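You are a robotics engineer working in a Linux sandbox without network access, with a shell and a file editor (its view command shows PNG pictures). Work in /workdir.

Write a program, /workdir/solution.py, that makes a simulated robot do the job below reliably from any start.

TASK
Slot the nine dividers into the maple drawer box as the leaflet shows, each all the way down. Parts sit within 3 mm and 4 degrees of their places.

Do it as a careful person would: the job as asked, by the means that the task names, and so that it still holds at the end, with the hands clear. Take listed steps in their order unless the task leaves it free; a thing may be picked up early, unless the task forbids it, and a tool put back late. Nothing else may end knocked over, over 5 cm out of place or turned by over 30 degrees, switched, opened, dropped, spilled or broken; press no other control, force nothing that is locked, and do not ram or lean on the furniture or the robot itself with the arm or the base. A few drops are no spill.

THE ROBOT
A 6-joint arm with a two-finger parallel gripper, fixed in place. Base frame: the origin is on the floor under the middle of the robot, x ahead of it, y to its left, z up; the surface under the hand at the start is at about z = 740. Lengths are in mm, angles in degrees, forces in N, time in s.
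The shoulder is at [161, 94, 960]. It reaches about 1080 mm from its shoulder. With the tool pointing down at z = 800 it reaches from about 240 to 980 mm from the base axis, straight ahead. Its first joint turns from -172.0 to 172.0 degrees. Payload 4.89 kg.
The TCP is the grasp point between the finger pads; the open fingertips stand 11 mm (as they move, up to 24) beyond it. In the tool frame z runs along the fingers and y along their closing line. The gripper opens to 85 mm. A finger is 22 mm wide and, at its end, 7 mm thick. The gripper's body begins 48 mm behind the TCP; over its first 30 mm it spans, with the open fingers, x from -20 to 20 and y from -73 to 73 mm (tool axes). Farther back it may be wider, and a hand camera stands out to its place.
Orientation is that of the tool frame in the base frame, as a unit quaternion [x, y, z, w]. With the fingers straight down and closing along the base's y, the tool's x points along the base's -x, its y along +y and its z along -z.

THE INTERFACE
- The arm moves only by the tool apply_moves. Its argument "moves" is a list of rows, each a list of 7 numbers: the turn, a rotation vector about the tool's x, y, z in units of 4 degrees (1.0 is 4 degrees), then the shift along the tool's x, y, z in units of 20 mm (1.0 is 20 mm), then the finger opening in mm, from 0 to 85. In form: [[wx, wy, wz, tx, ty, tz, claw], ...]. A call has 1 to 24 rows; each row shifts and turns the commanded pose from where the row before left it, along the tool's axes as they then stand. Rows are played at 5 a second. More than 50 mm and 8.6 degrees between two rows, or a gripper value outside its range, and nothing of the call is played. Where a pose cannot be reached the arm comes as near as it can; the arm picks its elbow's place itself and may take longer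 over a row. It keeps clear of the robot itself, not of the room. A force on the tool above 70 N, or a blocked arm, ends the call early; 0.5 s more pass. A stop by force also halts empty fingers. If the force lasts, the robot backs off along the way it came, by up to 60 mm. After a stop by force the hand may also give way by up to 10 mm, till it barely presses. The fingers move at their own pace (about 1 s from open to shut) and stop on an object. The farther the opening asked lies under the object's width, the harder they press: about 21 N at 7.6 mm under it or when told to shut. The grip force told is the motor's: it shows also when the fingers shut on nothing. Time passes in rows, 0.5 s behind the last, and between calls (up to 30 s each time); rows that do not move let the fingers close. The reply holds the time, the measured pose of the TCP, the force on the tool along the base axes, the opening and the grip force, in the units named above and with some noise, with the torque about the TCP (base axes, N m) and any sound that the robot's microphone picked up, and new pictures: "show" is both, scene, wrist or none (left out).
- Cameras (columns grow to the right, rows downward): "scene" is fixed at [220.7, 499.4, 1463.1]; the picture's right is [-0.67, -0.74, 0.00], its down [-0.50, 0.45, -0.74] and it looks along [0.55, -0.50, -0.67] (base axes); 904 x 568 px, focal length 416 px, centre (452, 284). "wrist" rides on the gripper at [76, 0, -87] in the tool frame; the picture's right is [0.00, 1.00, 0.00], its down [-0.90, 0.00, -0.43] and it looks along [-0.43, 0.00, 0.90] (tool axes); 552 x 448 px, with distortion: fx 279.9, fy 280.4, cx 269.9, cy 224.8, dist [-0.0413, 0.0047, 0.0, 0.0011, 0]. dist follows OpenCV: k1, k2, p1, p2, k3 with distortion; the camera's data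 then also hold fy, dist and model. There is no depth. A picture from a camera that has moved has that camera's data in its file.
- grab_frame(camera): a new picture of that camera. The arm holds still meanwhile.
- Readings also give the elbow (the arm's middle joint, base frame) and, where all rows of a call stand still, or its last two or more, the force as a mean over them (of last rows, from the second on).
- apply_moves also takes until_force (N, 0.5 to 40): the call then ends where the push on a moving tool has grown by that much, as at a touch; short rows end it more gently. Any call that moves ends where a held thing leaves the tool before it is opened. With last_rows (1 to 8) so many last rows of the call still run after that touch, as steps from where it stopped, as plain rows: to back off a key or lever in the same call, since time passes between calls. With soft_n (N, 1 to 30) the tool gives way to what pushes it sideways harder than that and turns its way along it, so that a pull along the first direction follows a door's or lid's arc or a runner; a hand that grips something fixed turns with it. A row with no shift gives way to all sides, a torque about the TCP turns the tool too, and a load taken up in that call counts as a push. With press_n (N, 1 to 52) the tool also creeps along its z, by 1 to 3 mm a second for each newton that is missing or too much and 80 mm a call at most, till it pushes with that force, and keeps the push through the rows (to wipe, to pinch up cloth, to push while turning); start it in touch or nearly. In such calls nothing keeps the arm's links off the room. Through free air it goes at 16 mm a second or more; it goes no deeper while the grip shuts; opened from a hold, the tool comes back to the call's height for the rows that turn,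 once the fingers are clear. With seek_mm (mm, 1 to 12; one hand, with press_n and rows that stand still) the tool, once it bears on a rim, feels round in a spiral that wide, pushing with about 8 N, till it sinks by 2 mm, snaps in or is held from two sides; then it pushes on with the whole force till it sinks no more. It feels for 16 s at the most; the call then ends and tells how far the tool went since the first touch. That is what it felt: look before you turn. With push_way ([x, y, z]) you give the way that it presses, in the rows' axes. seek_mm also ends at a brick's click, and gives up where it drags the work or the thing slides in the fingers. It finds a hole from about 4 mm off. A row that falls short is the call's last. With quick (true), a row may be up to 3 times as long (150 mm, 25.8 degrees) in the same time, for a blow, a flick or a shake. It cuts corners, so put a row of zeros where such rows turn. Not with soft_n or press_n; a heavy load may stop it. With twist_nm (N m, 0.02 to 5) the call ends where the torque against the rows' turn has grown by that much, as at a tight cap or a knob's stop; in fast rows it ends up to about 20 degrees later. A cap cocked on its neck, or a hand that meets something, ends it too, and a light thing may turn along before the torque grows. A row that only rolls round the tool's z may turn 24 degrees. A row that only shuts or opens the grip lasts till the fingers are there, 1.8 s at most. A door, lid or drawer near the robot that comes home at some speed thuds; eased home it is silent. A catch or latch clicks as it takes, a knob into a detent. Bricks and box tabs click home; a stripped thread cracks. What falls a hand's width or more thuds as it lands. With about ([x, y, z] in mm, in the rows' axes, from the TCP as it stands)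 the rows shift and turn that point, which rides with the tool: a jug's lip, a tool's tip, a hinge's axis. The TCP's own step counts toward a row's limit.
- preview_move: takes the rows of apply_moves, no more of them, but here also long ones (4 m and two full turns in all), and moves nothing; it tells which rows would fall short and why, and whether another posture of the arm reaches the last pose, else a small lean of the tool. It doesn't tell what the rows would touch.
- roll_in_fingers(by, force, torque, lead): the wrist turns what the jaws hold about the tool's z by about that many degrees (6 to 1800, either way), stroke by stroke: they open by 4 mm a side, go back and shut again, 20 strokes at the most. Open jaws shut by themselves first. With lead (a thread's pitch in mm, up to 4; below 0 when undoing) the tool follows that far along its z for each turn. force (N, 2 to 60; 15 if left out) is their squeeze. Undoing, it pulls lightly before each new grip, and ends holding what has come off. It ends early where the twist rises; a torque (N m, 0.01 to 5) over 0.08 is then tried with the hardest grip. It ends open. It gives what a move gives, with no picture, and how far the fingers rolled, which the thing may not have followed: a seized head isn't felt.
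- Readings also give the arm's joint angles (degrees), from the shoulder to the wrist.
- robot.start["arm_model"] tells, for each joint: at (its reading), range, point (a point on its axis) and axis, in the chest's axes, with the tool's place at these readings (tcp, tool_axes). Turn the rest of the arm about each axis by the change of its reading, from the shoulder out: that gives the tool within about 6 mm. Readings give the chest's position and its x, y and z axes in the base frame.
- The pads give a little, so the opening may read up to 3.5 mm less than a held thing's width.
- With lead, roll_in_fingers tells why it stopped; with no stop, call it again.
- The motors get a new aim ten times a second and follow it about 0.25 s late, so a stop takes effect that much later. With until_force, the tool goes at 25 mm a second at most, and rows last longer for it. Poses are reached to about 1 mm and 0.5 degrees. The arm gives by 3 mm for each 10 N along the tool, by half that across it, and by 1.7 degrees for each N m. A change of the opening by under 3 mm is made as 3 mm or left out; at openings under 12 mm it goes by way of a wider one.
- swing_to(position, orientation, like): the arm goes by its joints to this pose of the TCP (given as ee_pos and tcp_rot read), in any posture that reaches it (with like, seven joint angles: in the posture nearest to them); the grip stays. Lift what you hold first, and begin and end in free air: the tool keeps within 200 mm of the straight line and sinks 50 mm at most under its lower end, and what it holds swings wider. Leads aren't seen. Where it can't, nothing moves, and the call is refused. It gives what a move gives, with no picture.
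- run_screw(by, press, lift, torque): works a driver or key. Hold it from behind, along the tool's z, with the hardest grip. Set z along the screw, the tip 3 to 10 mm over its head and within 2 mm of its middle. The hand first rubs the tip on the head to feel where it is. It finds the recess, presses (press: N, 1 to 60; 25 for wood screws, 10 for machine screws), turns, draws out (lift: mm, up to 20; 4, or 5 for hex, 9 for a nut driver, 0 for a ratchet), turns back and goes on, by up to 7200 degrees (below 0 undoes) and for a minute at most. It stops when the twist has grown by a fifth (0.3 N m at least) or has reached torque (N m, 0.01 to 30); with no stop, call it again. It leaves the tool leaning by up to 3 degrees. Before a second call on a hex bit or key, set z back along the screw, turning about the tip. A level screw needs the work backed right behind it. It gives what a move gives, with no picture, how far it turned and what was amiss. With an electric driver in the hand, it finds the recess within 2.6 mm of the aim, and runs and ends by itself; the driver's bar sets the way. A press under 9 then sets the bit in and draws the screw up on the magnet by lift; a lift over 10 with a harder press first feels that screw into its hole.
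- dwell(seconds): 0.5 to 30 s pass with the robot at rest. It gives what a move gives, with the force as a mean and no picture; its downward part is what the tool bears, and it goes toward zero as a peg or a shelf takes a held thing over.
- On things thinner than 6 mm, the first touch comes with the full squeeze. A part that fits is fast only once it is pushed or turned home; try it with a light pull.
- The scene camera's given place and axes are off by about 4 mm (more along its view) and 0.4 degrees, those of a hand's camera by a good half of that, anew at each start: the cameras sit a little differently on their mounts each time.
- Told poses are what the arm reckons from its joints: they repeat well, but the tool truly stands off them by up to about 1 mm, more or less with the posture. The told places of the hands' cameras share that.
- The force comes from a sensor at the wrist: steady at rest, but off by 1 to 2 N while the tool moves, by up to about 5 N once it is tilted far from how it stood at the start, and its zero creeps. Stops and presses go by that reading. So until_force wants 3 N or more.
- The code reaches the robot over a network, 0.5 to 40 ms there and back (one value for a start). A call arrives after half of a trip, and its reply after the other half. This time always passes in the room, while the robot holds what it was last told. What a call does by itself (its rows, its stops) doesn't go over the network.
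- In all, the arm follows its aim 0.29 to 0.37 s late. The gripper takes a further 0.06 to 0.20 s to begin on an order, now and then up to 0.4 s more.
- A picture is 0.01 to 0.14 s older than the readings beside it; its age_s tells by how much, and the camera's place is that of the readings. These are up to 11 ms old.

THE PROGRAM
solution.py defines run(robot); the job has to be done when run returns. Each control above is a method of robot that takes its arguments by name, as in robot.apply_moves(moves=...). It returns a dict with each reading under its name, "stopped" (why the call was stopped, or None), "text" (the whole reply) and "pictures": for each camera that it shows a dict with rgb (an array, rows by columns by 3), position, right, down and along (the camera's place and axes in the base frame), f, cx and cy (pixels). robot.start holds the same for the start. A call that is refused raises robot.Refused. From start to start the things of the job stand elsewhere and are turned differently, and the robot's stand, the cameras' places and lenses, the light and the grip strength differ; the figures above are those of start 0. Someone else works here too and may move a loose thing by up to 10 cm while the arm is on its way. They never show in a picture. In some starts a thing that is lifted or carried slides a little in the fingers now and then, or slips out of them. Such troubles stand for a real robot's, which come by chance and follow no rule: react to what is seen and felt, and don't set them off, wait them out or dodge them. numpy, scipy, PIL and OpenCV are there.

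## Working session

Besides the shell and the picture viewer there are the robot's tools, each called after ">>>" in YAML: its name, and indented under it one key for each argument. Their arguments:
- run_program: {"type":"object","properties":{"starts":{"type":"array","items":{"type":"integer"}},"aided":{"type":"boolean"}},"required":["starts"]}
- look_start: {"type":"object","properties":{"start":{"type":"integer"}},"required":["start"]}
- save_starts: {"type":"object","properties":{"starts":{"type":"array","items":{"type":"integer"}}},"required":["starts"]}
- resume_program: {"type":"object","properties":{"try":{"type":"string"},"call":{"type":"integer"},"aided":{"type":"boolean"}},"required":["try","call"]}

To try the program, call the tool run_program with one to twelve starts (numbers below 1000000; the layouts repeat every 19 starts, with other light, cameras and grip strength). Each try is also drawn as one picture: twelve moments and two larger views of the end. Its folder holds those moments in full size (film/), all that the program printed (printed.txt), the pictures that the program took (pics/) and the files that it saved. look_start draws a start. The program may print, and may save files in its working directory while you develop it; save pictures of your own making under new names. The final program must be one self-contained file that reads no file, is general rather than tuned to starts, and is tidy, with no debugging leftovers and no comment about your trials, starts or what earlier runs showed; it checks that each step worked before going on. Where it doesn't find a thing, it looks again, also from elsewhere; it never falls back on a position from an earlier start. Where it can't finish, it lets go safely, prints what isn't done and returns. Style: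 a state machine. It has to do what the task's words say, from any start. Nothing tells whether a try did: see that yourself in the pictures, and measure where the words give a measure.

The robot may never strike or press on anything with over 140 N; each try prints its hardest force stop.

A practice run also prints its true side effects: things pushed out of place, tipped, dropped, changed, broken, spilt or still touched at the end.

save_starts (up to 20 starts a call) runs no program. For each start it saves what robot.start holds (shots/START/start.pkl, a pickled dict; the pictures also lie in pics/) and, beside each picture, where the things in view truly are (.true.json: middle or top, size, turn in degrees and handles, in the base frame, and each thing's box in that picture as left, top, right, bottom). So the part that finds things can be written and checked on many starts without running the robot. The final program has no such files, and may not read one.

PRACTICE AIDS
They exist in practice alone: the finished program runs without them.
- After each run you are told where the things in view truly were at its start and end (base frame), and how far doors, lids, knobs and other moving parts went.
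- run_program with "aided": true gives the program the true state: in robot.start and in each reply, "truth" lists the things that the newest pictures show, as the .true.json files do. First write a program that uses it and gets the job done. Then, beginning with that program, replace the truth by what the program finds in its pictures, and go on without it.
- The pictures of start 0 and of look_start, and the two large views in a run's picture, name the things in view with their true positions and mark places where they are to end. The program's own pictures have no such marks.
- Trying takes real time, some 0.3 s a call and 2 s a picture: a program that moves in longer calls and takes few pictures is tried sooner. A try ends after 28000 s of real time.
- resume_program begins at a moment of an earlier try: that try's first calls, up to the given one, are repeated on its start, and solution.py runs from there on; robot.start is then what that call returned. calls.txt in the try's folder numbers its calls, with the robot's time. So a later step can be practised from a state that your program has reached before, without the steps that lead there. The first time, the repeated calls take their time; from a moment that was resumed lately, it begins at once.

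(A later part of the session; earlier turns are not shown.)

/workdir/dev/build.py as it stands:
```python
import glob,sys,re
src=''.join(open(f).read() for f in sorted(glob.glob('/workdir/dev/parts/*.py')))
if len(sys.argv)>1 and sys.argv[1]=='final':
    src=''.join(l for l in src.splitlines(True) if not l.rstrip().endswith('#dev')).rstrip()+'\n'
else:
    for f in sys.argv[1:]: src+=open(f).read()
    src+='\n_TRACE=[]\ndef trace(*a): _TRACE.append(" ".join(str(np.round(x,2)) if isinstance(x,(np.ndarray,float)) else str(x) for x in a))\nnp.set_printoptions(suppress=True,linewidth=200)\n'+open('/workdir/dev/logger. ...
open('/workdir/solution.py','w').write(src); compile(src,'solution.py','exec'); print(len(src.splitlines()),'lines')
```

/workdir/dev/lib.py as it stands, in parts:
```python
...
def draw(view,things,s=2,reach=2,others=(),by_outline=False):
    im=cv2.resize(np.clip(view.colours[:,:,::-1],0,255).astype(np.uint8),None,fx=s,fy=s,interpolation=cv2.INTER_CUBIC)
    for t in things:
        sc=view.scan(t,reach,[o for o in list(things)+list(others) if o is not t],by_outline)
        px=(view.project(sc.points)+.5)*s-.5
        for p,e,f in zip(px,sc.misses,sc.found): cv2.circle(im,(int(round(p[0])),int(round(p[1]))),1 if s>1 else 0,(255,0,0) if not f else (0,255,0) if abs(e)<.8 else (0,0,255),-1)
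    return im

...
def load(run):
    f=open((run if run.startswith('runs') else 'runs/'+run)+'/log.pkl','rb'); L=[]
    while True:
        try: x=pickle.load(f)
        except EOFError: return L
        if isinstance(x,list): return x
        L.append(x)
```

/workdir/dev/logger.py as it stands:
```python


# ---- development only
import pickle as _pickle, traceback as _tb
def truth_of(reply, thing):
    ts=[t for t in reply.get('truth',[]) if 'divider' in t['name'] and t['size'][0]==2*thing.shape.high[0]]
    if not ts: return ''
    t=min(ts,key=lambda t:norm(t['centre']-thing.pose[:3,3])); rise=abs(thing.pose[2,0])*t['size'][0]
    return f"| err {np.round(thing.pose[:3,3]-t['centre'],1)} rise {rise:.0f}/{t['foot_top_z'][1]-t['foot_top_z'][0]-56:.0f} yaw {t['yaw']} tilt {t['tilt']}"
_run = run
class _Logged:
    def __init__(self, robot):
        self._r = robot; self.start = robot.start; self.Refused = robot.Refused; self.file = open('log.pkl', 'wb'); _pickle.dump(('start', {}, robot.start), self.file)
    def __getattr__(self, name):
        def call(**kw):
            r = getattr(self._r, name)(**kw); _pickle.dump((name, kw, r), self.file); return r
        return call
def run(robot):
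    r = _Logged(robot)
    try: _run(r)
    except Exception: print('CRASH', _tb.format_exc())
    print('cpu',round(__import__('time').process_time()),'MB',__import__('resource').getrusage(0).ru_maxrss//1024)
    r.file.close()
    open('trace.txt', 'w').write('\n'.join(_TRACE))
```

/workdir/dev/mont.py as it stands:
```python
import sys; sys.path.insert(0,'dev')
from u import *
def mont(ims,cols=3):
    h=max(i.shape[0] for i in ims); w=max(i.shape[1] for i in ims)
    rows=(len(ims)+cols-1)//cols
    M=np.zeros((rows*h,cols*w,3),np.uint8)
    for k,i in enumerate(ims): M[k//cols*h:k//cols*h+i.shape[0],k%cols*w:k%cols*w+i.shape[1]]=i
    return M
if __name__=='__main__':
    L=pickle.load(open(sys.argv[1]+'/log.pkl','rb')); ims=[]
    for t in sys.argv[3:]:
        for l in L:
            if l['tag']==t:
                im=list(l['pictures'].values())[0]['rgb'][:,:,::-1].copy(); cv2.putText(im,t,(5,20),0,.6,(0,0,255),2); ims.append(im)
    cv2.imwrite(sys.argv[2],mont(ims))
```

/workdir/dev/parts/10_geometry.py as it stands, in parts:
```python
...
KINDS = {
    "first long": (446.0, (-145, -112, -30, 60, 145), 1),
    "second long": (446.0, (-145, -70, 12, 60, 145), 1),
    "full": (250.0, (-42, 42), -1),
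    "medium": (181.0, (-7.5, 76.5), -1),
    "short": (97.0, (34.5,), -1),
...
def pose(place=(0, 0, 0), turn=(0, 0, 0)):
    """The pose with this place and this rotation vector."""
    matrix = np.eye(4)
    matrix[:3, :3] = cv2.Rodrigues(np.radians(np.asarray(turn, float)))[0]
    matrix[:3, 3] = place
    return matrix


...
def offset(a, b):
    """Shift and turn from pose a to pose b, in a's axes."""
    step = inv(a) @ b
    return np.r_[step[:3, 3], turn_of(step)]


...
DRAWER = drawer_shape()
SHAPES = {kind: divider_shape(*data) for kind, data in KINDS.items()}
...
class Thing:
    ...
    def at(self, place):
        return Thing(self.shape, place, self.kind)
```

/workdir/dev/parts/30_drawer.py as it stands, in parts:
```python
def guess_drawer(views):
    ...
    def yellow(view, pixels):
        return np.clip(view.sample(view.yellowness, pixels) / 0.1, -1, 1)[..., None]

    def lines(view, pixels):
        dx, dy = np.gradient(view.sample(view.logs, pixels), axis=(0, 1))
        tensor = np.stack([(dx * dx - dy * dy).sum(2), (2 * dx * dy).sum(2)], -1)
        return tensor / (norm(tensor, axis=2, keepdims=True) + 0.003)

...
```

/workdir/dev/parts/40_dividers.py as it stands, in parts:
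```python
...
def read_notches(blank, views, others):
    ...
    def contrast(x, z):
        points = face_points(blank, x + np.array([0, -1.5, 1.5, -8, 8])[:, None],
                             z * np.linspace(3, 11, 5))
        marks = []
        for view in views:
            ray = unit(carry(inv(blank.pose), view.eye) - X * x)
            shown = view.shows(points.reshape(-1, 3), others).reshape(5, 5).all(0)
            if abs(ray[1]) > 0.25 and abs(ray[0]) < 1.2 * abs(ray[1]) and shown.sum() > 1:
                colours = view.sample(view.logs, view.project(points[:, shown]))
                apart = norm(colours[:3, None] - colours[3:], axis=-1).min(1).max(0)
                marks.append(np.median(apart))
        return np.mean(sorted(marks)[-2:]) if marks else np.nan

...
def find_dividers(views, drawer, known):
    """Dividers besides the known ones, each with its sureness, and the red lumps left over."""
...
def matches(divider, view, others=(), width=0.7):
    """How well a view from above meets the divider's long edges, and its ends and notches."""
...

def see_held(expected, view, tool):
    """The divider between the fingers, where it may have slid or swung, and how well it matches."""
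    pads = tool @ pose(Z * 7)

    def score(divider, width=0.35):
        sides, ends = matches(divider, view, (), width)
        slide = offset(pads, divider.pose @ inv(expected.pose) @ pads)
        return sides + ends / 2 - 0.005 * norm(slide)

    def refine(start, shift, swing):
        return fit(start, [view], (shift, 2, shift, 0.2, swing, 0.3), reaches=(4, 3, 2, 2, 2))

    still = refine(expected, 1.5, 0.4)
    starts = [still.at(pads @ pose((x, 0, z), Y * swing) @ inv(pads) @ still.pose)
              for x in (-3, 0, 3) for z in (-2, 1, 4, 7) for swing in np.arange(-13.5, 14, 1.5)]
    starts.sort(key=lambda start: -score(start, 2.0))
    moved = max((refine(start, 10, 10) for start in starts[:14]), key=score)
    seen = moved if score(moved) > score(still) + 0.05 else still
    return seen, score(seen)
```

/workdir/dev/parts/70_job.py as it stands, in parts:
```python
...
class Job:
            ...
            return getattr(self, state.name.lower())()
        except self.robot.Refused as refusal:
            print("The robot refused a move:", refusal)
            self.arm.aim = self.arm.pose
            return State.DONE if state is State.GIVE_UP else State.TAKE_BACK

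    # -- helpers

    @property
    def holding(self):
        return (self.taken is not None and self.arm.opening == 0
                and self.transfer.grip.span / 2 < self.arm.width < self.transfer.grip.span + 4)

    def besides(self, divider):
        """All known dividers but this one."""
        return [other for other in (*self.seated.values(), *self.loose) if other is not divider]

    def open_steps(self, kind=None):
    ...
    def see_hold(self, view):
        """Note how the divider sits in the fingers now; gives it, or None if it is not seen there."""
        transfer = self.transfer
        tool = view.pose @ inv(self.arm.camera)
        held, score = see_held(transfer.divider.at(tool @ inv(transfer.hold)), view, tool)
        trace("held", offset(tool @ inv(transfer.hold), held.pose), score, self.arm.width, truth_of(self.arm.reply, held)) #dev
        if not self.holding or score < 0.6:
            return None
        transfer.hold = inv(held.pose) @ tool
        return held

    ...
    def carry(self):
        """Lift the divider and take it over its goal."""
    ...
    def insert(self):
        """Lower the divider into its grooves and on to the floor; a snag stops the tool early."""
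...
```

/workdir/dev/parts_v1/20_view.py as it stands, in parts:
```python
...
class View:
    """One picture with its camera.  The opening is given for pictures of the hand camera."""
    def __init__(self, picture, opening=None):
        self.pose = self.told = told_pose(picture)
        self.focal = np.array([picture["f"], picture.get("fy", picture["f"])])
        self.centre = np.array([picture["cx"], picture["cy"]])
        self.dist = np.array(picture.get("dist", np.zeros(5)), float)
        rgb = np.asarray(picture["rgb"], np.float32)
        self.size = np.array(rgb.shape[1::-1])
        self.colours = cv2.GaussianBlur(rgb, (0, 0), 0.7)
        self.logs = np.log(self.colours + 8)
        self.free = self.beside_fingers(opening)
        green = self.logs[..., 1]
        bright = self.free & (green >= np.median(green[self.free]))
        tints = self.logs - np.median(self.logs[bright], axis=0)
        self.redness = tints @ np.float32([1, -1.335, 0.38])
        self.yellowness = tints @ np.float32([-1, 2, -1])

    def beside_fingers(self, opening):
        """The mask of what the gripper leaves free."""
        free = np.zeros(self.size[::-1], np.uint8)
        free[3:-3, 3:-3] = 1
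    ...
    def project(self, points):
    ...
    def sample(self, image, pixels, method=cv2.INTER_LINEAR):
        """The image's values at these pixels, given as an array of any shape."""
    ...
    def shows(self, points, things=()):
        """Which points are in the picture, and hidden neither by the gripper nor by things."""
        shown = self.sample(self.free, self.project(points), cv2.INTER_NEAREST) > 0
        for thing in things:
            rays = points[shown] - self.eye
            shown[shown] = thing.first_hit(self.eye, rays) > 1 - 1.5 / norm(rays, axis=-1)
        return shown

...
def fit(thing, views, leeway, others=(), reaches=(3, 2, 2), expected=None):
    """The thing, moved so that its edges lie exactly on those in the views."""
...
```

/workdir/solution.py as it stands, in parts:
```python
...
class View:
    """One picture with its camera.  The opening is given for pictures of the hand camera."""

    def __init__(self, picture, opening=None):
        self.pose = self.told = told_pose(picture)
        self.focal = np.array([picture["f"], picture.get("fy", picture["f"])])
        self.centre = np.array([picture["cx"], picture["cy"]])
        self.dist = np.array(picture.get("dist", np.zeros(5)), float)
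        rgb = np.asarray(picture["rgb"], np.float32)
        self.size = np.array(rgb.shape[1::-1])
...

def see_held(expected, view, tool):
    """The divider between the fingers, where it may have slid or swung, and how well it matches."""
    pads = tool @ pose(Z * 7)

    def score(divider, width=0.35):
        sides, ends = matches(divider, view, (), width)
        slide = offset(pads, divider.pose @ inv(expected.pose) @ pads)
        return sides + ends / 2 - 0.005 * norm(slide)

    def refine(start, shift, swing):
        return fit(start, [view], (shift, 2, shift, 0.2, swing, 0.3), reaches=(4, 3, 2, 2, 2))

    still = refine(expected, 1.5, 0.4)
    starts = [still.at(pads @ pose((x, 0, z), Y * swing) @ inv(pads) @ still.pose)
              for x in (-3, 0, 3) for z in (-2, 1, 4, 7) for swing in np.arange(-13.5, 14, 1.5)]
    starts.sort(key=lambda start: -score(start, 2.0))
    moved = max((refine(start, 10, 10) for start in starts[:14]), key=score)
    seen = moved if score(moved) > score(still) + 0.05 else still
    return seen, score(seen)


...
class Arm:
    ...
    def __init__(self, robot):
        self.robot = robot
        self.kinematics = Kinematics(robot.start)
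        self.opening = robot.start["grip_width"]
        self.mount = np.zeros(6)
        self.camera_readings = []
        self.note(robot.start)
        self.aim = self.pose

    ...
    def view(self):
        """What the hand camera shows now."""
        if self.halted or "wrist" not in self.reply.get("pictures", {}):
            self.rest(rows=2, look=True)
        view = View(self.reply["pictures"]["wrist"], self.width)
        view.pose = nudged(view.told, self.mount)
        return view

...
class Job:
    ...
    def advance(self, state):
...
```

View /workdir/v/t.png

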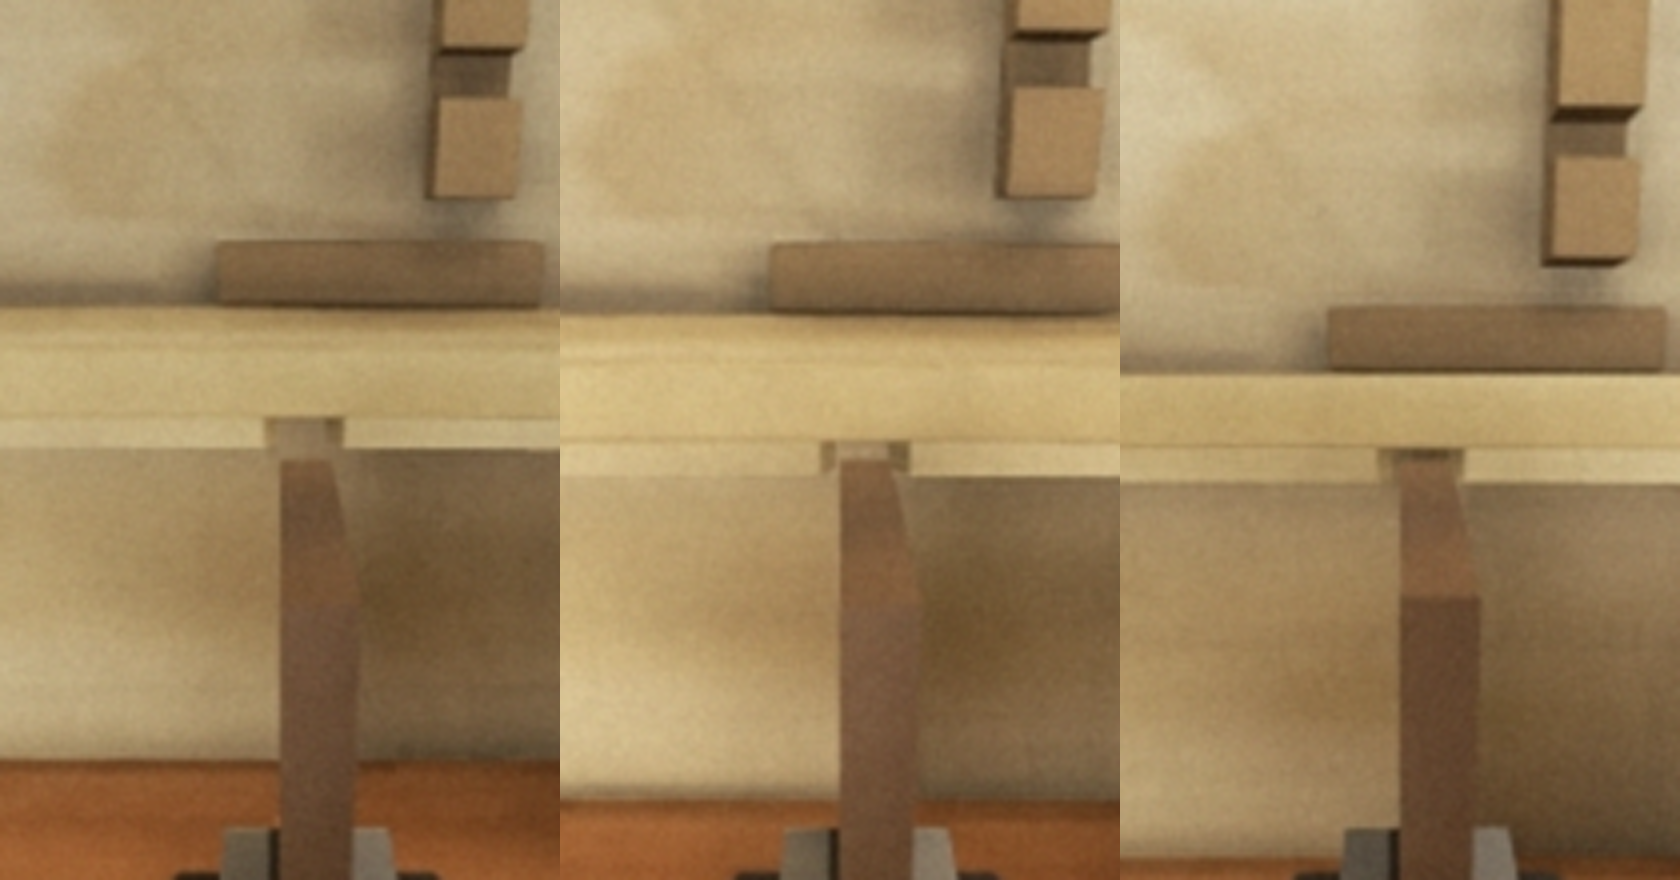

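```bash
cd /workdir && cat > dev/replay.py <<'E'
"""replay.py RUN.. : replays each run's own program on its log; saves the inputs of see_held and of the surveys"""
import sys,pickle,os,io,contextlib,types
import numpy as np
def records(run):
    f=open(run+'/log.pkl','rb')
    while True:
        try: x=pickle.load(f)
        except EOFError: return
        if isinstance(x,list):
            x.reverse()
            while x: yield x.pop()
            return
        yield x
class Fake:
    class Refused(Exception): pass
    def __init__(s,run): s.it=records(run); s.start=s.last=next(s.it)[2]; s.n=0
    def __getattr__(s,name):
        def call(**kw):
            n,k,r=next(s.it); s.n+=1; s.last=r
            assert n==name and len(k.get('moves',[]))==len(kw.get('moves',[])),(s.n,n,name)
            return r
        return call
for run in sys.argv[1:]:
    m=types.ModuleType('sol'); sys.modules['sol']=m; G=m.__dict__
    exec(compile(open(run+'/solution.py').read(),'s','exec'),G); R=Fake(run); out=[]; old=G['see_held']; job=G['Job'](R)
    def hook(expected,view,tool):
        res=old(expected,view,tool); r=R.last
        if not out or out[-1]['n']!=R.n:
            out.append(dict(n=R.n,seq=id(job.transfer)%100000*1000+len(job.seated),kind=expected.kind,expected=expected.pose,pose=view.pose,tool=tool,picture=r['pictures']['wrist'],width=r['grip_width'],truth=r.get('truth'),old=res[0].pose,score=res[1]))
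        return res
    G['see_held']=hook; state=G['State'].LOOK_ROUND
    try:
        with contextlib.redirect_stdout(io.StringIO()):
            while state is not G['State'].DONE: state=job.advance(state)
    except (AssertionError,StopIteration) as e: print('diverged',repr(e))
    pickle.dump(out,open('dev/held_'+os.path.basename(run)+'.pkl','wb')); print(run,len(out),flush=True)
E
export OMP_NUM_THREADS=1 OPENBLAS_NUM_THREADS=1; (python3 dev/replay.py runs/014_start{5,13,17,18} runs/016_start210 runs/016_start204 > /tmp/r1.txt 2>&1 &  python3 dev/replay.py runs/013_start{0,5,6,9,12} runs/016_start211 > /tmp/r2.txt 2>&1; wait); cat /tmp/r1.txt /tmp/r2.txt | tail -20
```

```text
runs/014_start5 29
runs/014_start13 28
runs/014_start17 29
runs/014_start18 27
runs/016_start210 27
runs/016_start204 26
Traceback (most recent call last):
  File "/workdir/dev/replay.py", line 31, in <module>
    G['see_held']=hook; state=G['State'].LOOK_ROUND
                              ^^^^^^^^^^^^^^^^^^^^^
AttributeError: type object 'State' has no attribute 'LOOK_ROUND'
```

```bash
cd /workdir && sed -i "s/state=G\['State'\].LOOK_ROUND/state=list(G['State'])[0]/" dev/replay.py; export OMP_NUM_THREADS=1 OPENBLAS_NUM_THREADS=1; (python3 dev/replay.py runs/016_start211 runs/016_start208 > /tmp/r1.txt 2>&1 &  python3 dev/replay.py runs/013_start{0,5,6,9,12,17,18} runs/015_start{101,103,106,109} > /tmp/r2.txt 2>&1; wait); cat /tmp/r1.txt /tmp/r2.txt | tail -20
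```

```text
runs/016_start211 68
runs/016_start208 14
runs/013_start0 35
runs/013_start5 27
runs/013_start6 28
runs/013_start9 29
runs/013_start12 31
runs/013_start17 15
diverged AssertionError((78, 'apply_moves', 'apply_moves'))
runs/013_start18 14
runs/015_start101 35
runs/015_start103 30
runs/015_start106 29
runs/015_start109 38
```

```bash
cd /workdir && cat > dev/t24.py <<'E'
"""chain see_held over the recorded pictures; compare with the truth"""
from lib import *
def err(rec,place):
    if not rec['truth']: return None
    L=KINDS[rec['kind']][0]
    ts=[t for t in rec['truth'] if 'divider' in t['name'] and t['size'][0]==L]
    if not ts: return None
    t=min(ts,key=lambda t:norm(t['centre']-place[:3,3])); d=(place[:3,3]-t['centre'])@place[:3,:3]
    rise=abs(place[2,0])*L+abs(place[2,2])*56+abs(place[2,1])*6
    return np.array([d[0],d[2],(rise-(t['foot_top_z'][1]-t['foot_top_z'][0]))/2])
def seqs(pat='*'):
    for f in sorted(glob.glob(f'dev/held_{pat}.pkl')):
        R=pickle.load(open(f,'rb'))
        for s,g in itertools.groupby(R,key=lambda r:r['seq']): yield f[9:-4],list(g)
def view_of(r):
    v=View(r['picture'],r['width']); v.pose=r['pose']; return v
if __name__=='__main__':
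    n=bad=0; E=[]
    for name,g in seqs(*sys.argv[1:]):
        hold=inv(g[0]['expected'])@g[0]['tool']
        for r in g[:5]:
            if r['width']<3: break
            exp=Thing(SHAPES[r['kind']],r['tool']@inv(hold),r['kind']); v=view_of(r)
            seen,sc=see_held(exp,v,r['tool']); e=err(r,seen.pose); o=offset(exp.pose,seen.pose); n+=1
            wrong=e is not None and (abs(e[0])>2 or abs(e[1])>3 or abs(e[2])>3.5); bad+=wrong
            if e is not None: E.append(e)
            if wrong or sc<0.8 or abs(o[4])>2: print(name,r['n'],r['kind'],'move',o[[0,2,4]],'score %.2f'%sc,np.array(matches(seen,v,(),.35)),'err',e,'WRONG'*int(wrong))
            if sc>=0.6: hold=inv(seen.pose)@r['tool']
    print(n,bad,np.std(E,0))
E
export OMP_NUM_THREADS=1 OPENBLAS_NUM_THREADS=1; time python3 dev/t24.py
```

```text
013_start0 41 second long move [-0.71  0.5  -4.05] score 1.06 [0.74 0.67] err [ 0.13 -0.96 -2.37] 
013_start0 62 medium move [  2.6   14.59 -10.52] score 0.91 [0.75 0.45] err [ 3.17 14.   16.19] WRONG
013_start0 63 medium move [ -4.09 -14.46  10.74] score 1.02 [0.59 0.98] err [-0.94 -0.56  0.51] 
013_start0 126 short move [ 0.41 -1.39 -2.33] score 0.98 [0.75 0.48] err [ 1.1  -1.65  2.04] 
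013_start12 64 second long move [ 0.17 -0.6   5.52] score 1.18 [0.89 0.64] err [-0.53 -1.02  0.86] 
013_start17 72 medium move [ -1.16 -18.53  14.08] score 0.29 [0.16 0.44] err [16.54 -5.23  9.82] WRONG
013_start18 68 medium move [ 1.39 -4.92 -3.12] score 0.76 [0.37 0.8 ] err [ 2.28 -6.02  4.88] WRONG
013_start18 69 medium move [ 0.01  0.04 -0.  ] score 0.61 [0.37 0.49] err [ 2.18 -6.13 -4.12] WRONG
013_start5 28 first long move [ 0.34 -1.66 -8.86] score 1.07 [0.77 0.69] err [-0.   -3.18  6.11] WRONG
013_start5 29 first long move [-0.06 -0.05  0.01] score 1.20 [0.8 0.8] err [ 0.15 -3.29 -6.45] WRONG
013_start6 106 short move [-0.59 -0.55  2.08] score 1.20 [0.88 0.67] err [-0.99 -1.58  0.23] 
013_start9 56 medium move [-0.23 -3.32  2.05] score 0.87 [0.65 0.47] err [-0.38 -3.28  3.51] WRONG
014_start17 62 medium move [ 0.15  0.11 -0.  ] score 0.66 [0.44 0.44] err [-0.42 -0.07  0.21] 
014_start17 101 medium move [ 0.56  9.82 -7.72] score 1.13 [0.77 0.82] err [ 1.71 10.28 11.78] WRONG
014_start17 103 medium move [-1.72 -8.95  7.57] score 1.28 [0.86 0.93] err [0.05 1.02 0.01] 
014_start5 181 short move [-0.39 -0.42  0.  ] score 0.83 [0.83 0.  ] err [0.36 3.09 0.17] WRONG
015_start101 99 full move [0.69 8.24 6.33] score 1.05 [0.75 0.65] err None 
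015_start101 111 medium move [-0.12 -3.51  2.03] score 0.97 [0.66 0.66] err None 
015_start101 113 medium move [ 0.61  4.4  -2.63] score 0.82 [0.62 0.44] err None 
015_start103 135 short move [3.18 4.11 7.67] score 1.08 [0.64 0.99] err None 
015_start106 55 full move [0.88 9.24 6.18] score 1.39 [0.94 0.98] err None 
015_start109 62 medium move [0.89 0.34 0.03] score 0.52 [0.28 0.5 ] err None 
015_start109 88 medium move [ 0.05  9.31 -8.06] score 0.70 [0.43 0.63] err None 
015_start109 89 medium move [ 1.18 -8.07  5.93] score 0.73 [0.51 0.52] err None 
015_start109 90 medium move [ 1.21 -1.47  2.31] score 1.12 [0.9  0.47] err None 
015_start109 127 medium move [ 0.4  -4.52 -4.67] score 0.97 [0.73 0.53] err None 
015_start109 129 medium move [ 0.86 -2.87 -2.59] score 0.99 [0.69 0.64] err None 
015_start109 130 medium move [-0.96  3.27  2.8 ] score 1.02 [0.71 0.66] err None 
015_start109 180 short move [3.   5.36 8.65] score 0.93 [0.54 0.89] err None 
015_start109 181 short move [2.78 1.26 2.53] score 1.09 [0.62 0.97] err None 
016_start204 142 medium move [ 0.11 -4.13 -4.31] score 1.10 [0.89 0.48] err [-0.5  -0.3   0.25] 
016_start211 119 full move [-4.33 14.78 -8.29] score 1.08 [0.73 0.79] err [-3.11 14.69 17.01] WRONG
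016_start211 120 full move [0.21 0.15 0.1 ] score 1.15 [0.86 0.59] err [ -2.69  13.43 -14.87] WRONG
016_start211 123 full move [ 1.13 -3.01  0.41] score 1.15 [0.84 0.65] err [-1.65  5.91 -6.77] WRONG
016_start211 195 medium move [-3.23 11.13 -8.37] score 0.95 [0.71 0.59] err [-2.49 11.43 13.32] WRONG
016_start211 196 medium move [-3.   -1.01  0.71] score 1.17 [0.78 0.82] err [ -5.38  10.75 -12.33] WRONG
016_start211 197 medium move [-0.94  1.7  -1.48] score 1.19 [0.76 0.88] err [ -5.32  11.88 -10.23] WRONG
016_start211 198 medium move [ 0.86 -1.33  1.03] score 1.26 [0.79 0.96] err [ -5.17  11.44 -12.84] WRONG
016_start211 199 medium move [-1.7  -1.52  0.76] score 1.23 [0.77 0.93] err [ -7.28   9.25 -11.82] WRONG
016_start211 246 medium move [ -0.02  16.76 -13.9 ] score 0.93 [0.71 0.6 ] err [ 2.58 16.51 20.87] WRONG
016_start211 247 medium move [ 1.04 -3.65  2.43] score 0.97 [0.77 0.43] err [ 3.12 13.21 17.39] WRONG
016_start211 248 medium move [ -4.09 -16.82  11.94] score 1.31 [0.91 0.94] err [ 0.76 -3.94  0.34] WRONG
016_start211 249 medium move [-0.09  0.14  0.05] score 1.19 [0.82 0.74] err [ 0.76 -3.38 -0.99] WRONG
511 21 [1.24 2.43 2.67]
real	3m4.513s
user	3m4.208s
sys	0m0.211s
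```

```bash
cd /workdir && cat > dev/t25.py <<'E'
"""pictures of the gap between the fingers in many starts"""
from t24 import *
ims=[]
for f in sorted(glob.glob('dev/held_*.pkl')):
    R=pickle.load(open(f,'rb')); r=R[min(len(R)-2,len(ims)*3%24+2)]; v=view_of(r); p=r['picture']
    im=bgr(p).copy(); cx,cy=int(p['cx']),int(p['cy'])
    for z in (-14,-20,-26,-32,-48):
        pass
    for x in (-20,-30,-40,-50,-60):
        q=v.project(carry(r['tool'],np.array([[x,6,-10.]])))[0]; cv2.circle(im,(int(q[0]),int(q[1])),1,(0,255,0),-1)
    for row in (120,160): cv2.line(im,(cx-40,cy+row),(cx-25,cy+row),(0,0,255),1)
    ims.append(cv2.resize(im[cy:cy+200,cx-40:cx+40],None,fx=2,fy=2))
cv2.imwrite('v/t.png',mont(ims,10))
E
python3 dev/t25.py
```

```text
(no output)
```

View /workdir/v/t.png

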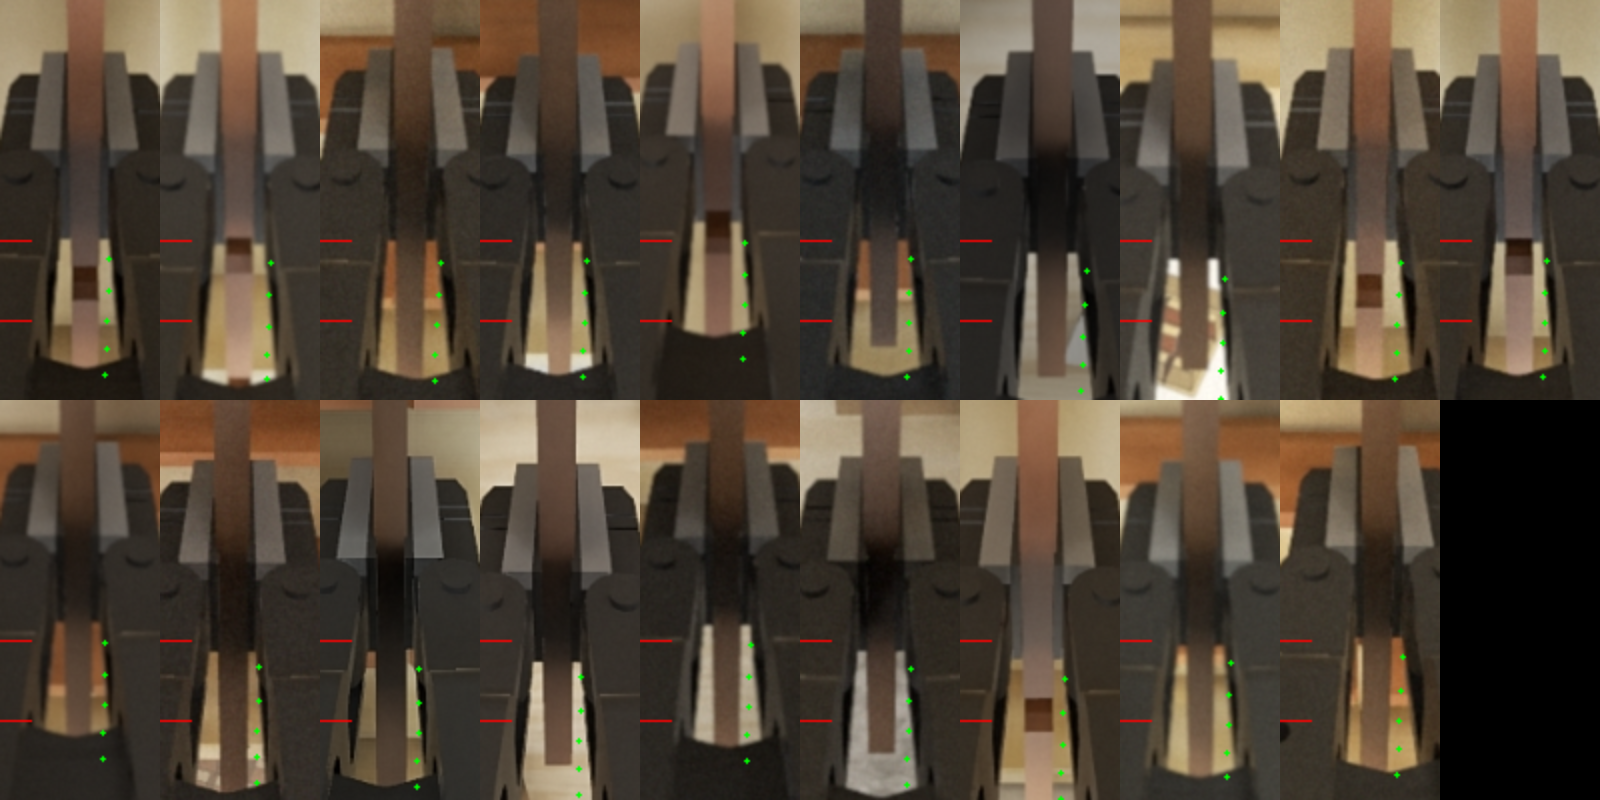

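```bash
cd /workdir && cat > dev/t26.py <<'E'
"""for each recorded picture with a good expected pose: still / moved results and their scores"""
from t24 import *
def uncover(view,tool):
    free=view.free.astype(np.uint8)
    cv2.fillPoly(free,[np.int32(view.project(carry(tool,[(-17,-6,-10),(-17,6,-10),(-52,6,-10),(-52,-6,-10)])))],1); view.free=free>0
def cands(expected, view, tool):
    pads = tool @ pose(Z * 7)
    def score(divider, width=0.35):
        sides, ends = matches(divider, view, (), width); return sides + ends / 2
    def refine(start, shift, swing):
        return fit(start, [view], (shift, 2, shift, 0.2, swing, 0.3), reaches=(4, 3, 2, 2, 2))
    still = refine(expected, 1.5, 0.4)
    starts = [still.at(pads @ pose((x, 0, z), Y * swing) @ inv(pads) @ still.pose)
              for x in (-3, 0, 3) for z in (-2, 1, 4, 7) for swing in np.arange(-13.5, 14, 1.5)]
    starts.sort(key=lambda start: -score(start, 2.0))
    return [still]+[refine(start, 10, 10) for start in starts[:14]]
if __name__=='__main__':
    out=[]
    for name,g in seqs(sys.argv[1]):
        hold=inv(g[0]['expected'])@g[0]['tool']
        for r in g[:4]:
            if r['width']<3 or not r['truth']: break
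            exp=Thing(SHAPES[r['kind']],r['tool']@inv(hold),r['kind']); v=view_of(r); uncover(v,r['tool'])
            C=cands(exp,v,r['tool']); pads=r['tool']@pose(Z*7)
            rows=[(np.array(matches(c,v,(),.35)),offset(pads,c.pose@inv(exp.pose)@pads),offset(exp.pose,c.pose),err(r,c.pose)) for c in C]
            if rows[0][3] is None: break
            out.append((name,r['n'],r['kind'],rows))
            good=[(x[0]@(1,.5)+.1*(i==0),i) for i,x in enumerate(rows) if (np.abs(x[3])<(2,3.5,3.5)).all()]
            if not good: break
            hold=inv(C[max(good)[1]].pose)@r['tool']
    pickle.dump(out,open(sys.argv[2],'wb'))
E
export OMP_NUM_THREADS=1 OPENBLAS_NUM_THREADS=1; (python3 dev/t26.py '013*' /tmp/c1.pkl & python3 dev/t26.py '01[46]*' /tmp/c2.pkl; wait); cat > dev/t27.py <<'E'
import pickle,numpy as np
np.set_printoptions(precision=2,suppress=True,linewidth=170)
D=pickle.load(open('/tmp/c1.pkl','rb'))+pickle.load(open('/tmp/c2.pkl','rb')); print(len(D))
ok=lambda x:(np.abs(x[3])<(2,3.5,3.5)).all(); sc=lambda x:x[0]@(1,.5)
for name,n,kind,rows in D:
    s=rows[0]; b=max(rows[1:],key=sc); gain=sc(b)-sc(s)
    if not ok(s) or (gain>0.08 and not ok(b)) or gain>0.2:
        print(name,n,kind,'still',s[0],'ok' if ok(s) else s[3],'| best',b[0],'gain %.2f'%gain,'pads',b[1][[0,2,4]],'rise %.1f'%b[2][2],'ok' if ok(b) else 'BAD')
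print('still errs',np.mean([r[3][0][3] for r in D if ok(r[3][0])],0),np.std([r[3][0][3] for r in D if ok(r[3][0])],0))
E
python3 dev/t27.py
```

```text
372
013_start0 41 second long still [0.44 0.22] [ -0.23   0.03 -16.76] | best [0.77 0.61] gain 0.52 pads [ 1.2  -0.12 -4.66] rise 0.9 ok
013_start0 62 medium still [0.5  0.48] [-2.54 -0.9   0.1 ] | best [0.51 0.75] gain 0.14 pads [ 0.67  6.21 -8.23] rise -0.0 BAD
013_start0 63 medium still [0.7  0.46] ok | best [0.81 0.99] gain 0.37 pads [-1.24  0.82 -1.67] rise 0.5 ok
013_start12 64 second long still [0.4  0.32] [ -1.11   0.46 -20.46] | best [0.86 0.71] gain 0.65 pads [-1.49 -0.31  5.37] rise -0.4 ok
013_start12 86 medium still [0.7  0.32] ok | best [0.74 0.92] gain 0.35 pads [-0.08  1.57  1.  ] rise -2.3 ok
013_start12 87 medium still [0.85 0.06] ok | best [0.87 0.66] gain 0.32 pads [-0.13 -0.72 -1.02] rise 1.5 ok
013_start12 148 short still [0.44 0.08] [ 0.59 11.67  0.03] | best [0.79 0.52] gain 0.56 pads [ 0.07 11.53  0.6 ] rise -11.5 ok
013_start17 56 medium still [0.64 0.19] ok | best [0.7  0.83] gain 0.38 pads [0.54 0.83 0.99] rise -1.6 ok
013_start17 57 medium still [0.86 0.11] ok | best [0.86 0.77] gain 0.33 pads [-0.68  0.39 -0.78] rise 0.2 ok
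013_start17 67 medium still [0.69 0.34] ok | best [0.74 0.82] gain 0.29 pads [0.14 0.86 0.75] rise -1.4 ok
013_start17 69 medium still [0.85 0.1 ] ok | best [0.86 0.63] gain 0.28 pads [-0.2  -0.47 -0.68] rise 1.0 ok
013_start17 72 medium still [0.12 0.16] [16.5   8.46 -9.76] | best [0.11 0.48] gain 0.15 pads [-1.51  2.69 11.05] rise -10.5 BAD
013_start18 68 medium still [0.86 0.5 ] ok | best [0.87 0.81] gain 0.17 pads [0.46 0.64 3.07] rise -3.2 BAD
013_start5 28 first long still [0.44 0.14] [ -0.41  -2.52 -27.66] | best [0.78 0.45] gain 0.50 pads [-1.78 -0.3   7.03] rise 0.8 ok
013_start6 57 medium still [0.83 0.27] ok | best [0.93 0.64] gain 0.28 pads [-0.77 -0.63 -1.36] rise 1.7 ok
013_start6 103 short still [0.7 0.6] ok | best [0.79 0.88] gain 0.23 pads [-1.3   1.99  1.18] rise -2.0 ok
013_start9 56 medium still [0.67 0.33] ok | best [0.51 0.91] gain 0.13 pads [ 3.23  4.16 -6.03] rise 0.7 BAD
014_start13 83 medium still [0.45 0.41] [-2.01 -1.66  0.15] | best [0.67 0.76] gain 0.39 pads [-3.9   1.73  0.5 ] rise -2.1 ok
014_start13 226 short still [0.62 0.01] ok | best [0.94 0.42] gain 0.53 pads [-0.03  4.09 -0.09] rise -4.1 ok
014_start13 238 short still [0.7  0.29] ok | best [0.88 0.46] gain 0.26 pads [-0.15  1.5  -0.03] rise -1.5 ok
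014_start17 87 medium still [0.64 0.16] ok | best [0.72 0.66] gain 0.32 pads [0.03 1.   1.21] rise -1.9 ok
014_start17 89 medium still [0.88 0.12] ok | best [0.9  0.65] gain 0.28 pads [-0.53 -0.13 -0.96] rise 0.9 ok
014_start5 99 medium still [0.8  0.51] ok | best [0.87 0.97] gain 0.30 pads [-0.28  2.24  0.62] rise -2.7 ok
014_start5 142 short still [0.57 0.11] [0.09 3.69 0.01] | best [0.78 0.5 ] gain 0.40 pads [-0.68  3.53 -0.9 ] rise -3.5 ok
014_start5 181 short still [0.66 0.07] [0.22 3.58 0.1 ] | best [0.8  0.31] gain 0.26 pads [-0.63  3.04  0.07] rise -3.0 ok
016_start204 126 medium still [0.69 0.17] ok | best [0.77 0.48] gain 0.23 pads [-0.35  0.24 -0.56] rise 0.2 ok
016_start204 142 medium still [0.51 0.28] [ 0.18  2.43 -6.23] | best [0.82 0.61] gain 0.48 pads [-0.66  2.11  3.32] rise -4.5 ok
016_start210 116 medium still [0.71 0.59] ok | best [0.74 0.74] gain 0.11 pads [0.07 2.69 2.32] rise -4.4 BAD
016_start211 120 full still [0.8  0.48] ok | best [0.81 0.96] gain 0.25 pads [-0.2   1.41 -0.47] rise -0.8 ok
016_start211 195 medium still [0.69 0.29] ok | best [0.72 0.6 ] gain 0.19 pads [ 1.96  5.39 -8.  ] rise 0.9 BAD
016_start211 246 medium still [0.68 0.17] ok | best [0.75 0.65] gain 0.32 pads [  0.13   7.61 -10.68] rise 0.9 BAD
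016_start211 247 medium still [0.7  0.43] [-2.13 -1.05  2.17] | best [0.71 0.66] gain 0.14 pads [ 0.18 -0.01  0.28] rise -0.2 BAD
still errs [-0.11 -0.36  0.11] [0.57 0.89 0.45]
```

```bash
cd /workdir && python3 - <<'E'
p='dev/parts/40_dividers.py'; s=open(p).read()
old=s[s.index("def see_held("):]
new='''def see_held(expected, view, tool):
    """The divider between the fingers, where it may have slid or swung, and how well it matches."""
    pads = tool @ pose(Z * 7)
    view.uncover(carry(tool, [(-17, -6, -10), (-17, 6, -10), (-52, 6, -10), (-52, -6, -10)]))

    def score(divider, width=0.35):
        sides, ends = matches(divider, view, (), width)
        return sides + ends / 4

    def merit(divider, width=0.35):
        slide = offset(pads, divider.pose @ inv(expected.pose) @ pads)
        return score(divider, width) - 0.004 / width * norm(slide)

    def refine(start, shift, swing):
        return fit(start, [view], (shift, 2, shift, 0.2, swing, 0.3), reaches=(4, 3, 2, 2, 2))

    still = refine(expected, 1.5, 0.4)
    starts = [still.at(pads @ pose((x, 0, z), Y * swing) @ inv(pads) @ still.pose)
              for x in (-3, 0, 3) for z in (-2, 1, 4, 7) for swing in np.arange(-13.5, 14, 1.5)]
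    starts.sort(key=lambda start: -merit(start, 2.0))
    moved = max((refine(start, 10, 10) for start in starts[:14]), key=merit)
    seen = moved if merit(moved) > merit(still) + 0.06 else still
    return seen, score(seen)


'''
s=s.replace(old,new); open(p,'w').write(s)
p='dev/parts/20_view.py'; s=open(p).read()
s=s.replace('''    @property
    def eye(self):''','''    def uncover(self, corners):
        """Count what shows between these points as free of the gripper."""
        outline = np.int32(self.project(corners))
        self.free = cv2.fillPoly(np.uint8(self.free), [outline], 1) > 0

    @property
    def eye(self):''')
s=s.replace('''        self.logs = np.log(self.colours + 8)
        self.free = self.beside_fingers(opening)
        green = self.logs[..., 1]
        bright = self.free & (green >= np.median(green[self.free]))
        tints = self.logs - np.median(self.logs[bright], axis=0)
        self.redness = tints @ np.float32([1, -1.335, 0.38])
        self.yellowness = tints @ np.float32([-1, 2, -1])
''','''        self.free = self.beside_fingers(opening)
        green = self.colours[..., 1]
        bright = self.free & (green >= np.median(green[self.free]))
        self.table = np.median(self.colours[bright], axis=0)
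        self.redness = self.tints(self.colours) @ np.float32([1, -1.335, 0.38])

    def tints(self, colours):
        """Colours as logarithms, relative to the table's colour."""
        return np.log((colours + 8) / (self.table + 8))
''')
open(p,'w').write(s)
p='dev/parts/30_drawer.py'; s=open(p).read()
s=s.replace('''        return np.clip(view.sample(view.yellowness, pixels) / 0.1, -1, 1)[..., None]
''','''        tints = view.tints(view.sample(view.colours, pixels))
        return np.clip(tints @ (-10, 20, -10), -1, 1)[..., None]
''')
s=s.replace("np.gradient(view.sample(view.logs, pixels), axis=(0, 1))","np.gradient(view.tints(view.sample(view.colours, pixels)), axis=(0, 1))")
open(p,'w').write(s)
p='dev/parts/40_dividers.py'; s=open(p).read()
s=s.replace("colours = view.sample(view.logs, view.project(points[:, shown]))","colours = view.tints(view.sample(view.colours, view.project(points[:, shown])))")
open(p,'w').write(s)
p='dev/parts/70_job.py'; s=open(p).read()
s=s.replace("score < 0.6:","score < 0.55:"); open(p,'w').write(s)
E
grep -n "logs\|yellowness" dev/parts/*.py; sed -i 's/if sc>=0.6:/if sc>=0.55:/; s/or sc<0.8 or/or sc<0.65 or/' dev/t24.py; export OMP_NUM_THREADS=1 OPENBLAS_NUM_THREADS=1; (python3 dev/t24.py '013*' > /tmp/a1.txt & python3 dev/t24.py '01[456]*' > /tmp/a2.txt; wait); cat /tmp/a1.txt /tmp/a2.txt
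```

```text
013_start0 41 second long move [-0.51  0.95 -4.52] score 0.93 [0.78 0.59] err [ 0.38  0.05 -0.06] 
013_start0 62 medium move [-0.3  -1.48  0.81] score 0.70 [0.58 0.49] err [-2.31 -1.75  1.29] WRONG
013_start12 64 second long move [ 0.2  -0.43  5.37] score 1.04 [0.86 0.71] err [-0.58 -0.27 -0.27] 
013_start17 72 medium move [ 0.4  -0.13  0.02] score 0.17 [0.13 0.16] err [16.48  8.62 -9.73] WRONG
013_start5 28 first long move [-0.65  0.54 -6.93] score 0.90 [0.8  0.41] err [-0.55 -0.54 -1.36] 
165 2 [1.42 1.07 0.9 ]
014_start5 52 full move [ 0.76 -3.12  0.29] score 1.13 [0.89 0.98] err [ 0.11 -3.15  0.18] WRONG
015_start101 99 full move [0.59 7.66 6.23] score 0.98 [0.82 0.64] err None 
015_start106 55 full move [0.78 8.73 6.15] score 1.14 [0.9  0.97] err None 
015_start109 62 medium move [ 1.03 -0.29  0.03] score 0.60 [0.47 0.5 ] err None 
015_start109 127 medium move [ 0.28 -5.12 -4.77] score 0.95 [0.82 0.52] err None 
016_start204 142 medium move [-0.   -4.91 -4.77] score 0.99 [0.88 0.47] err [-0.77 -1.37  1.  ] 
016_start211 120 full move [ 0.04  0.53 -0.63] score 1.06 [0.82 0.96] err [-0.12 -3.04  0.45] WRONG
016_start211 123 full move [-1.54  3.33 -2.16] score 0.92 [0.67 0.99] err [-1.26 -4.13  4.31] WRONG
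016_start211 197 medium move [ 0.69 -0.86 -0.4 ] score 1.11 [0.89 0.9 ] err [ 0.43 -3.1   0.59] WRONG
016_start211 247 medium move [-0.23 -0.21  0.28] score 0.88 [0.71 0.66] err [-2.13 -1.35  2.44] WRONG
346 5 [0.59 1.07 0.57]
```

```bash
cd /workdir && python3 - <<'E'
p='dev/logger.py'; s=open(p).read()
s=s.replace("_run = run\n",'''_run = run
_n = [0]; _init, _find = View.__init__, find_dividers
def _init2(self, *a): _init(self, *a); self.n = _n[0]
def _find2(views, drawer, known, *a):
    with open('surveys.pkl', 'ab') as f: _pickle.dump(dict(views=[(v.n, v.pose) for v in views], drawer=drawer.pose, known=[(k.kind, k.pose) for k in known]), f)
    return _find(views, drawer, known, *a)
View.__init__, find_dividers = _init2, _find2
''')
s=s.replace("_pickle.dump((name, kw, r), self.file); return r","_pickle.dump((name, kw, r), self.file); _n[0] += 1; return r")
open(p,'w').write(s)
s=open('dev/replay.py').read()
s=s.replace("    G['see_held']=hook;","""    init,find=G['View'].__init__,G['find_dividers']; sf=open(run+'/surveys.pkl','wb')
    def init2(self,*a): init(self,*a); self.n=R.n
    def find2(views,drawer,known):
        pickle.dump(dict(views=[(v.n,v.pose) for v in views],drawer=drawer.pose,known=[(k.kind,k.pose) for k in known]),sf); sf.flush(); return find(views,drawer,known)
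    G['View'].__init__=init2; G['find_dividers']=find2
    G['see_held']=hook;""")
s=s.replace("    pickle.dump(out,open('dev/held_'","    if 0: pickle.dump(out,open('dev/held_'").replace(".pkl','wb')); print(run",".pkl','wb'))\n    print(run")
open('dev/replay.py','w').write(s)
s=open('dev/lib.py').read()
s+='''
def pickles(path):
    f=open(path,'rb')
    while True:
        try: yield pickle.load(f)
        except EOFError: return
def survey(run,k,L=None):
    """views, drawer, known, truth of the k-th survey of a run"""
    L=L or load(run); S=list(pickles('runs/'+run+'/surveys.pkl'))[k]; views=[]; truth={}
    for n,p in S['views']:
        r=L[n][2]; v=View(r['pictures']['wrist'],r['grip_width']); v.pose=p; v.n=n; views.append(v)
        for t in r.get('truth',[]):
            if 'divider' in t['name'] and all(norm(np.subtract(t['centre'],c))>3 for c in truth): truth[tuple(t['centre'])]=t
    return views,Thing(DRAWER,S['drawer']),[Thing(SHAPES[a],p,a) for a,p in S['known']],list(truth.values())
'''
open('dev/lib.py','w').write(s)
E
export OMP_NUM_THREADS=1 OPENBLAS_NUM_THREADS=1; (python3 dev/replay.py runs/016_start207 runs/016_start211 > /tmp/r1.txt 2>&1 &  python3 dev/replay.py runs/016_start209 runs/016_start208 runs/014_start13 > /tmp/r2.txt 2>&1; wait); cat /tmp/r1.txt /tmp/r2.txt | tail -20
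```

```text
runs/016_start207 60
runs/016_start211 68
runs/016_start209 29
runs/016_start208 14
runs/014_start13 28
```

```bash
cd /workdir && cat > dev/t28.py <<'E'
"""t28 run k : rerun the k-th survey; list found, missed; picture of the views round the missed one"""
from lib import *
views,dr,known,truth=survey(sys.argv[1],int(sys.argv[2])); t0=time.time()
found,lumps=find_dividers(views,dr,known); O=dr.pose[:3,3]
print(len(views),'views',len(known),'known',round(time.time()-t0),'s')
for t in truth:
    ds=[d for d in [*known,*found] if norm(d.pose[:3,3]-t['centre'])<4]
    if not ds or t['tilt']>3:
        print('FOUND' if ds else 'MISSED',t['name'],np.array(t['centre'])-O,t['yaw'],t['tilt'],np.array(t['foot_top_z'])-740,[(d.kind,offset(dr.pose,d.pose),found.get(d)) for d in ds])
        c=np.array(t['centre'],float)
for d in found:
    if all(norm(d.pose[:3,3]-t['centre'])>4 for t in truth): print('FALSE',d.kind,offset(dr.pose,d.pose))
print([(len(l),(l.mean(0)-O).round()) for l in lumps])
ims=[]
for v in views:
    if v.shows(c[None])[0]:
        im=draw(v,list(found),1,2,[dr,*known]); u=v.project(c); h=int(90*280/norm(v.eye-c))
        for l in lumps:
            if norm(l.mean(0)-c)<150 and len(sys.argv)>3:
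                for q in v.project(l[::7]): cv2.circle(im,(int(q[0]),int(q[1])),0,(255,255,0),-1)
        im=cv2.resize(cv2.getRectSubPix(im,(2*h,2*h),tuple(map(float,u))),(260,260),interpolation=cv2.INTER_CUBIC); cv2.putText(im,str(v.n),(3,14),0,.5,(0,0,255),1); ims.append(im)
cv2.imwrite('v/t.png',mont(ims[-12:],6))
E
python3 - <<'E'
import sys; sys.path.insert(0,'dev')
from lib import *
for r in ['016_start207','016_start209','016_start211']: print(r,[(len(s['views']),len(s['known'])) for s in pickles(f'runs/{r}/surveys.pkl')])
E
python3 dev/t28.py 016_start209 -1
```

```text
016_start207 [(14, 0), (22, 0), (14, 3), (26, 3), (14, 3), (26, 3), (14, 3), (30, 3), (14, 3), (26, 3), (14, 3), (26, 3)]
016_start209 [(14, 0), (14, 0), (18, 0), (14, 0), (18, 0), (14, 2), (14, 4), (26, 4), (14, 6), (26, 6), (14, 8), (50, 8), (14, 8), (50, 8)]
016_start211 [(14, 0), (18, 0), (14, 0), (18, 0), (14, 1), (14, 2), (14, 3), (14, 4), (18, 4), (14, 4), (18, 4), (14, 7), (18, 7), (14, 8), (18, 8), (14, 8), (18, 8)]
50 views 8 known 13 s
MISSED short cross divider [   4.44 -180.29   45.23] -90.0 90 [12. 78.] []
[(12178, array([ 357., -557.,   50.])), (4477, array([   3., -177.,   34.])), (1584, array([276., -52.,  50.])), (165, array([ 272., -198.,  118.]))]
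```

View /workdir/v/t.png

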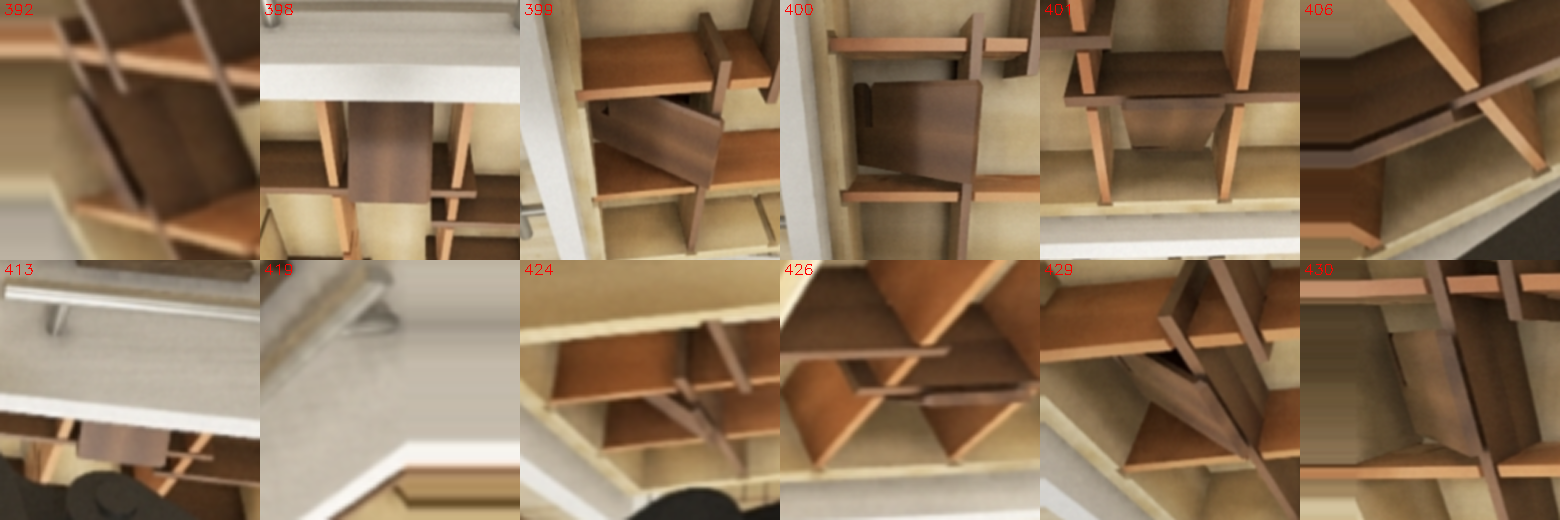

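```bash
cd /workdir && python3 dev/build.py
```

```text
1676 lines
```

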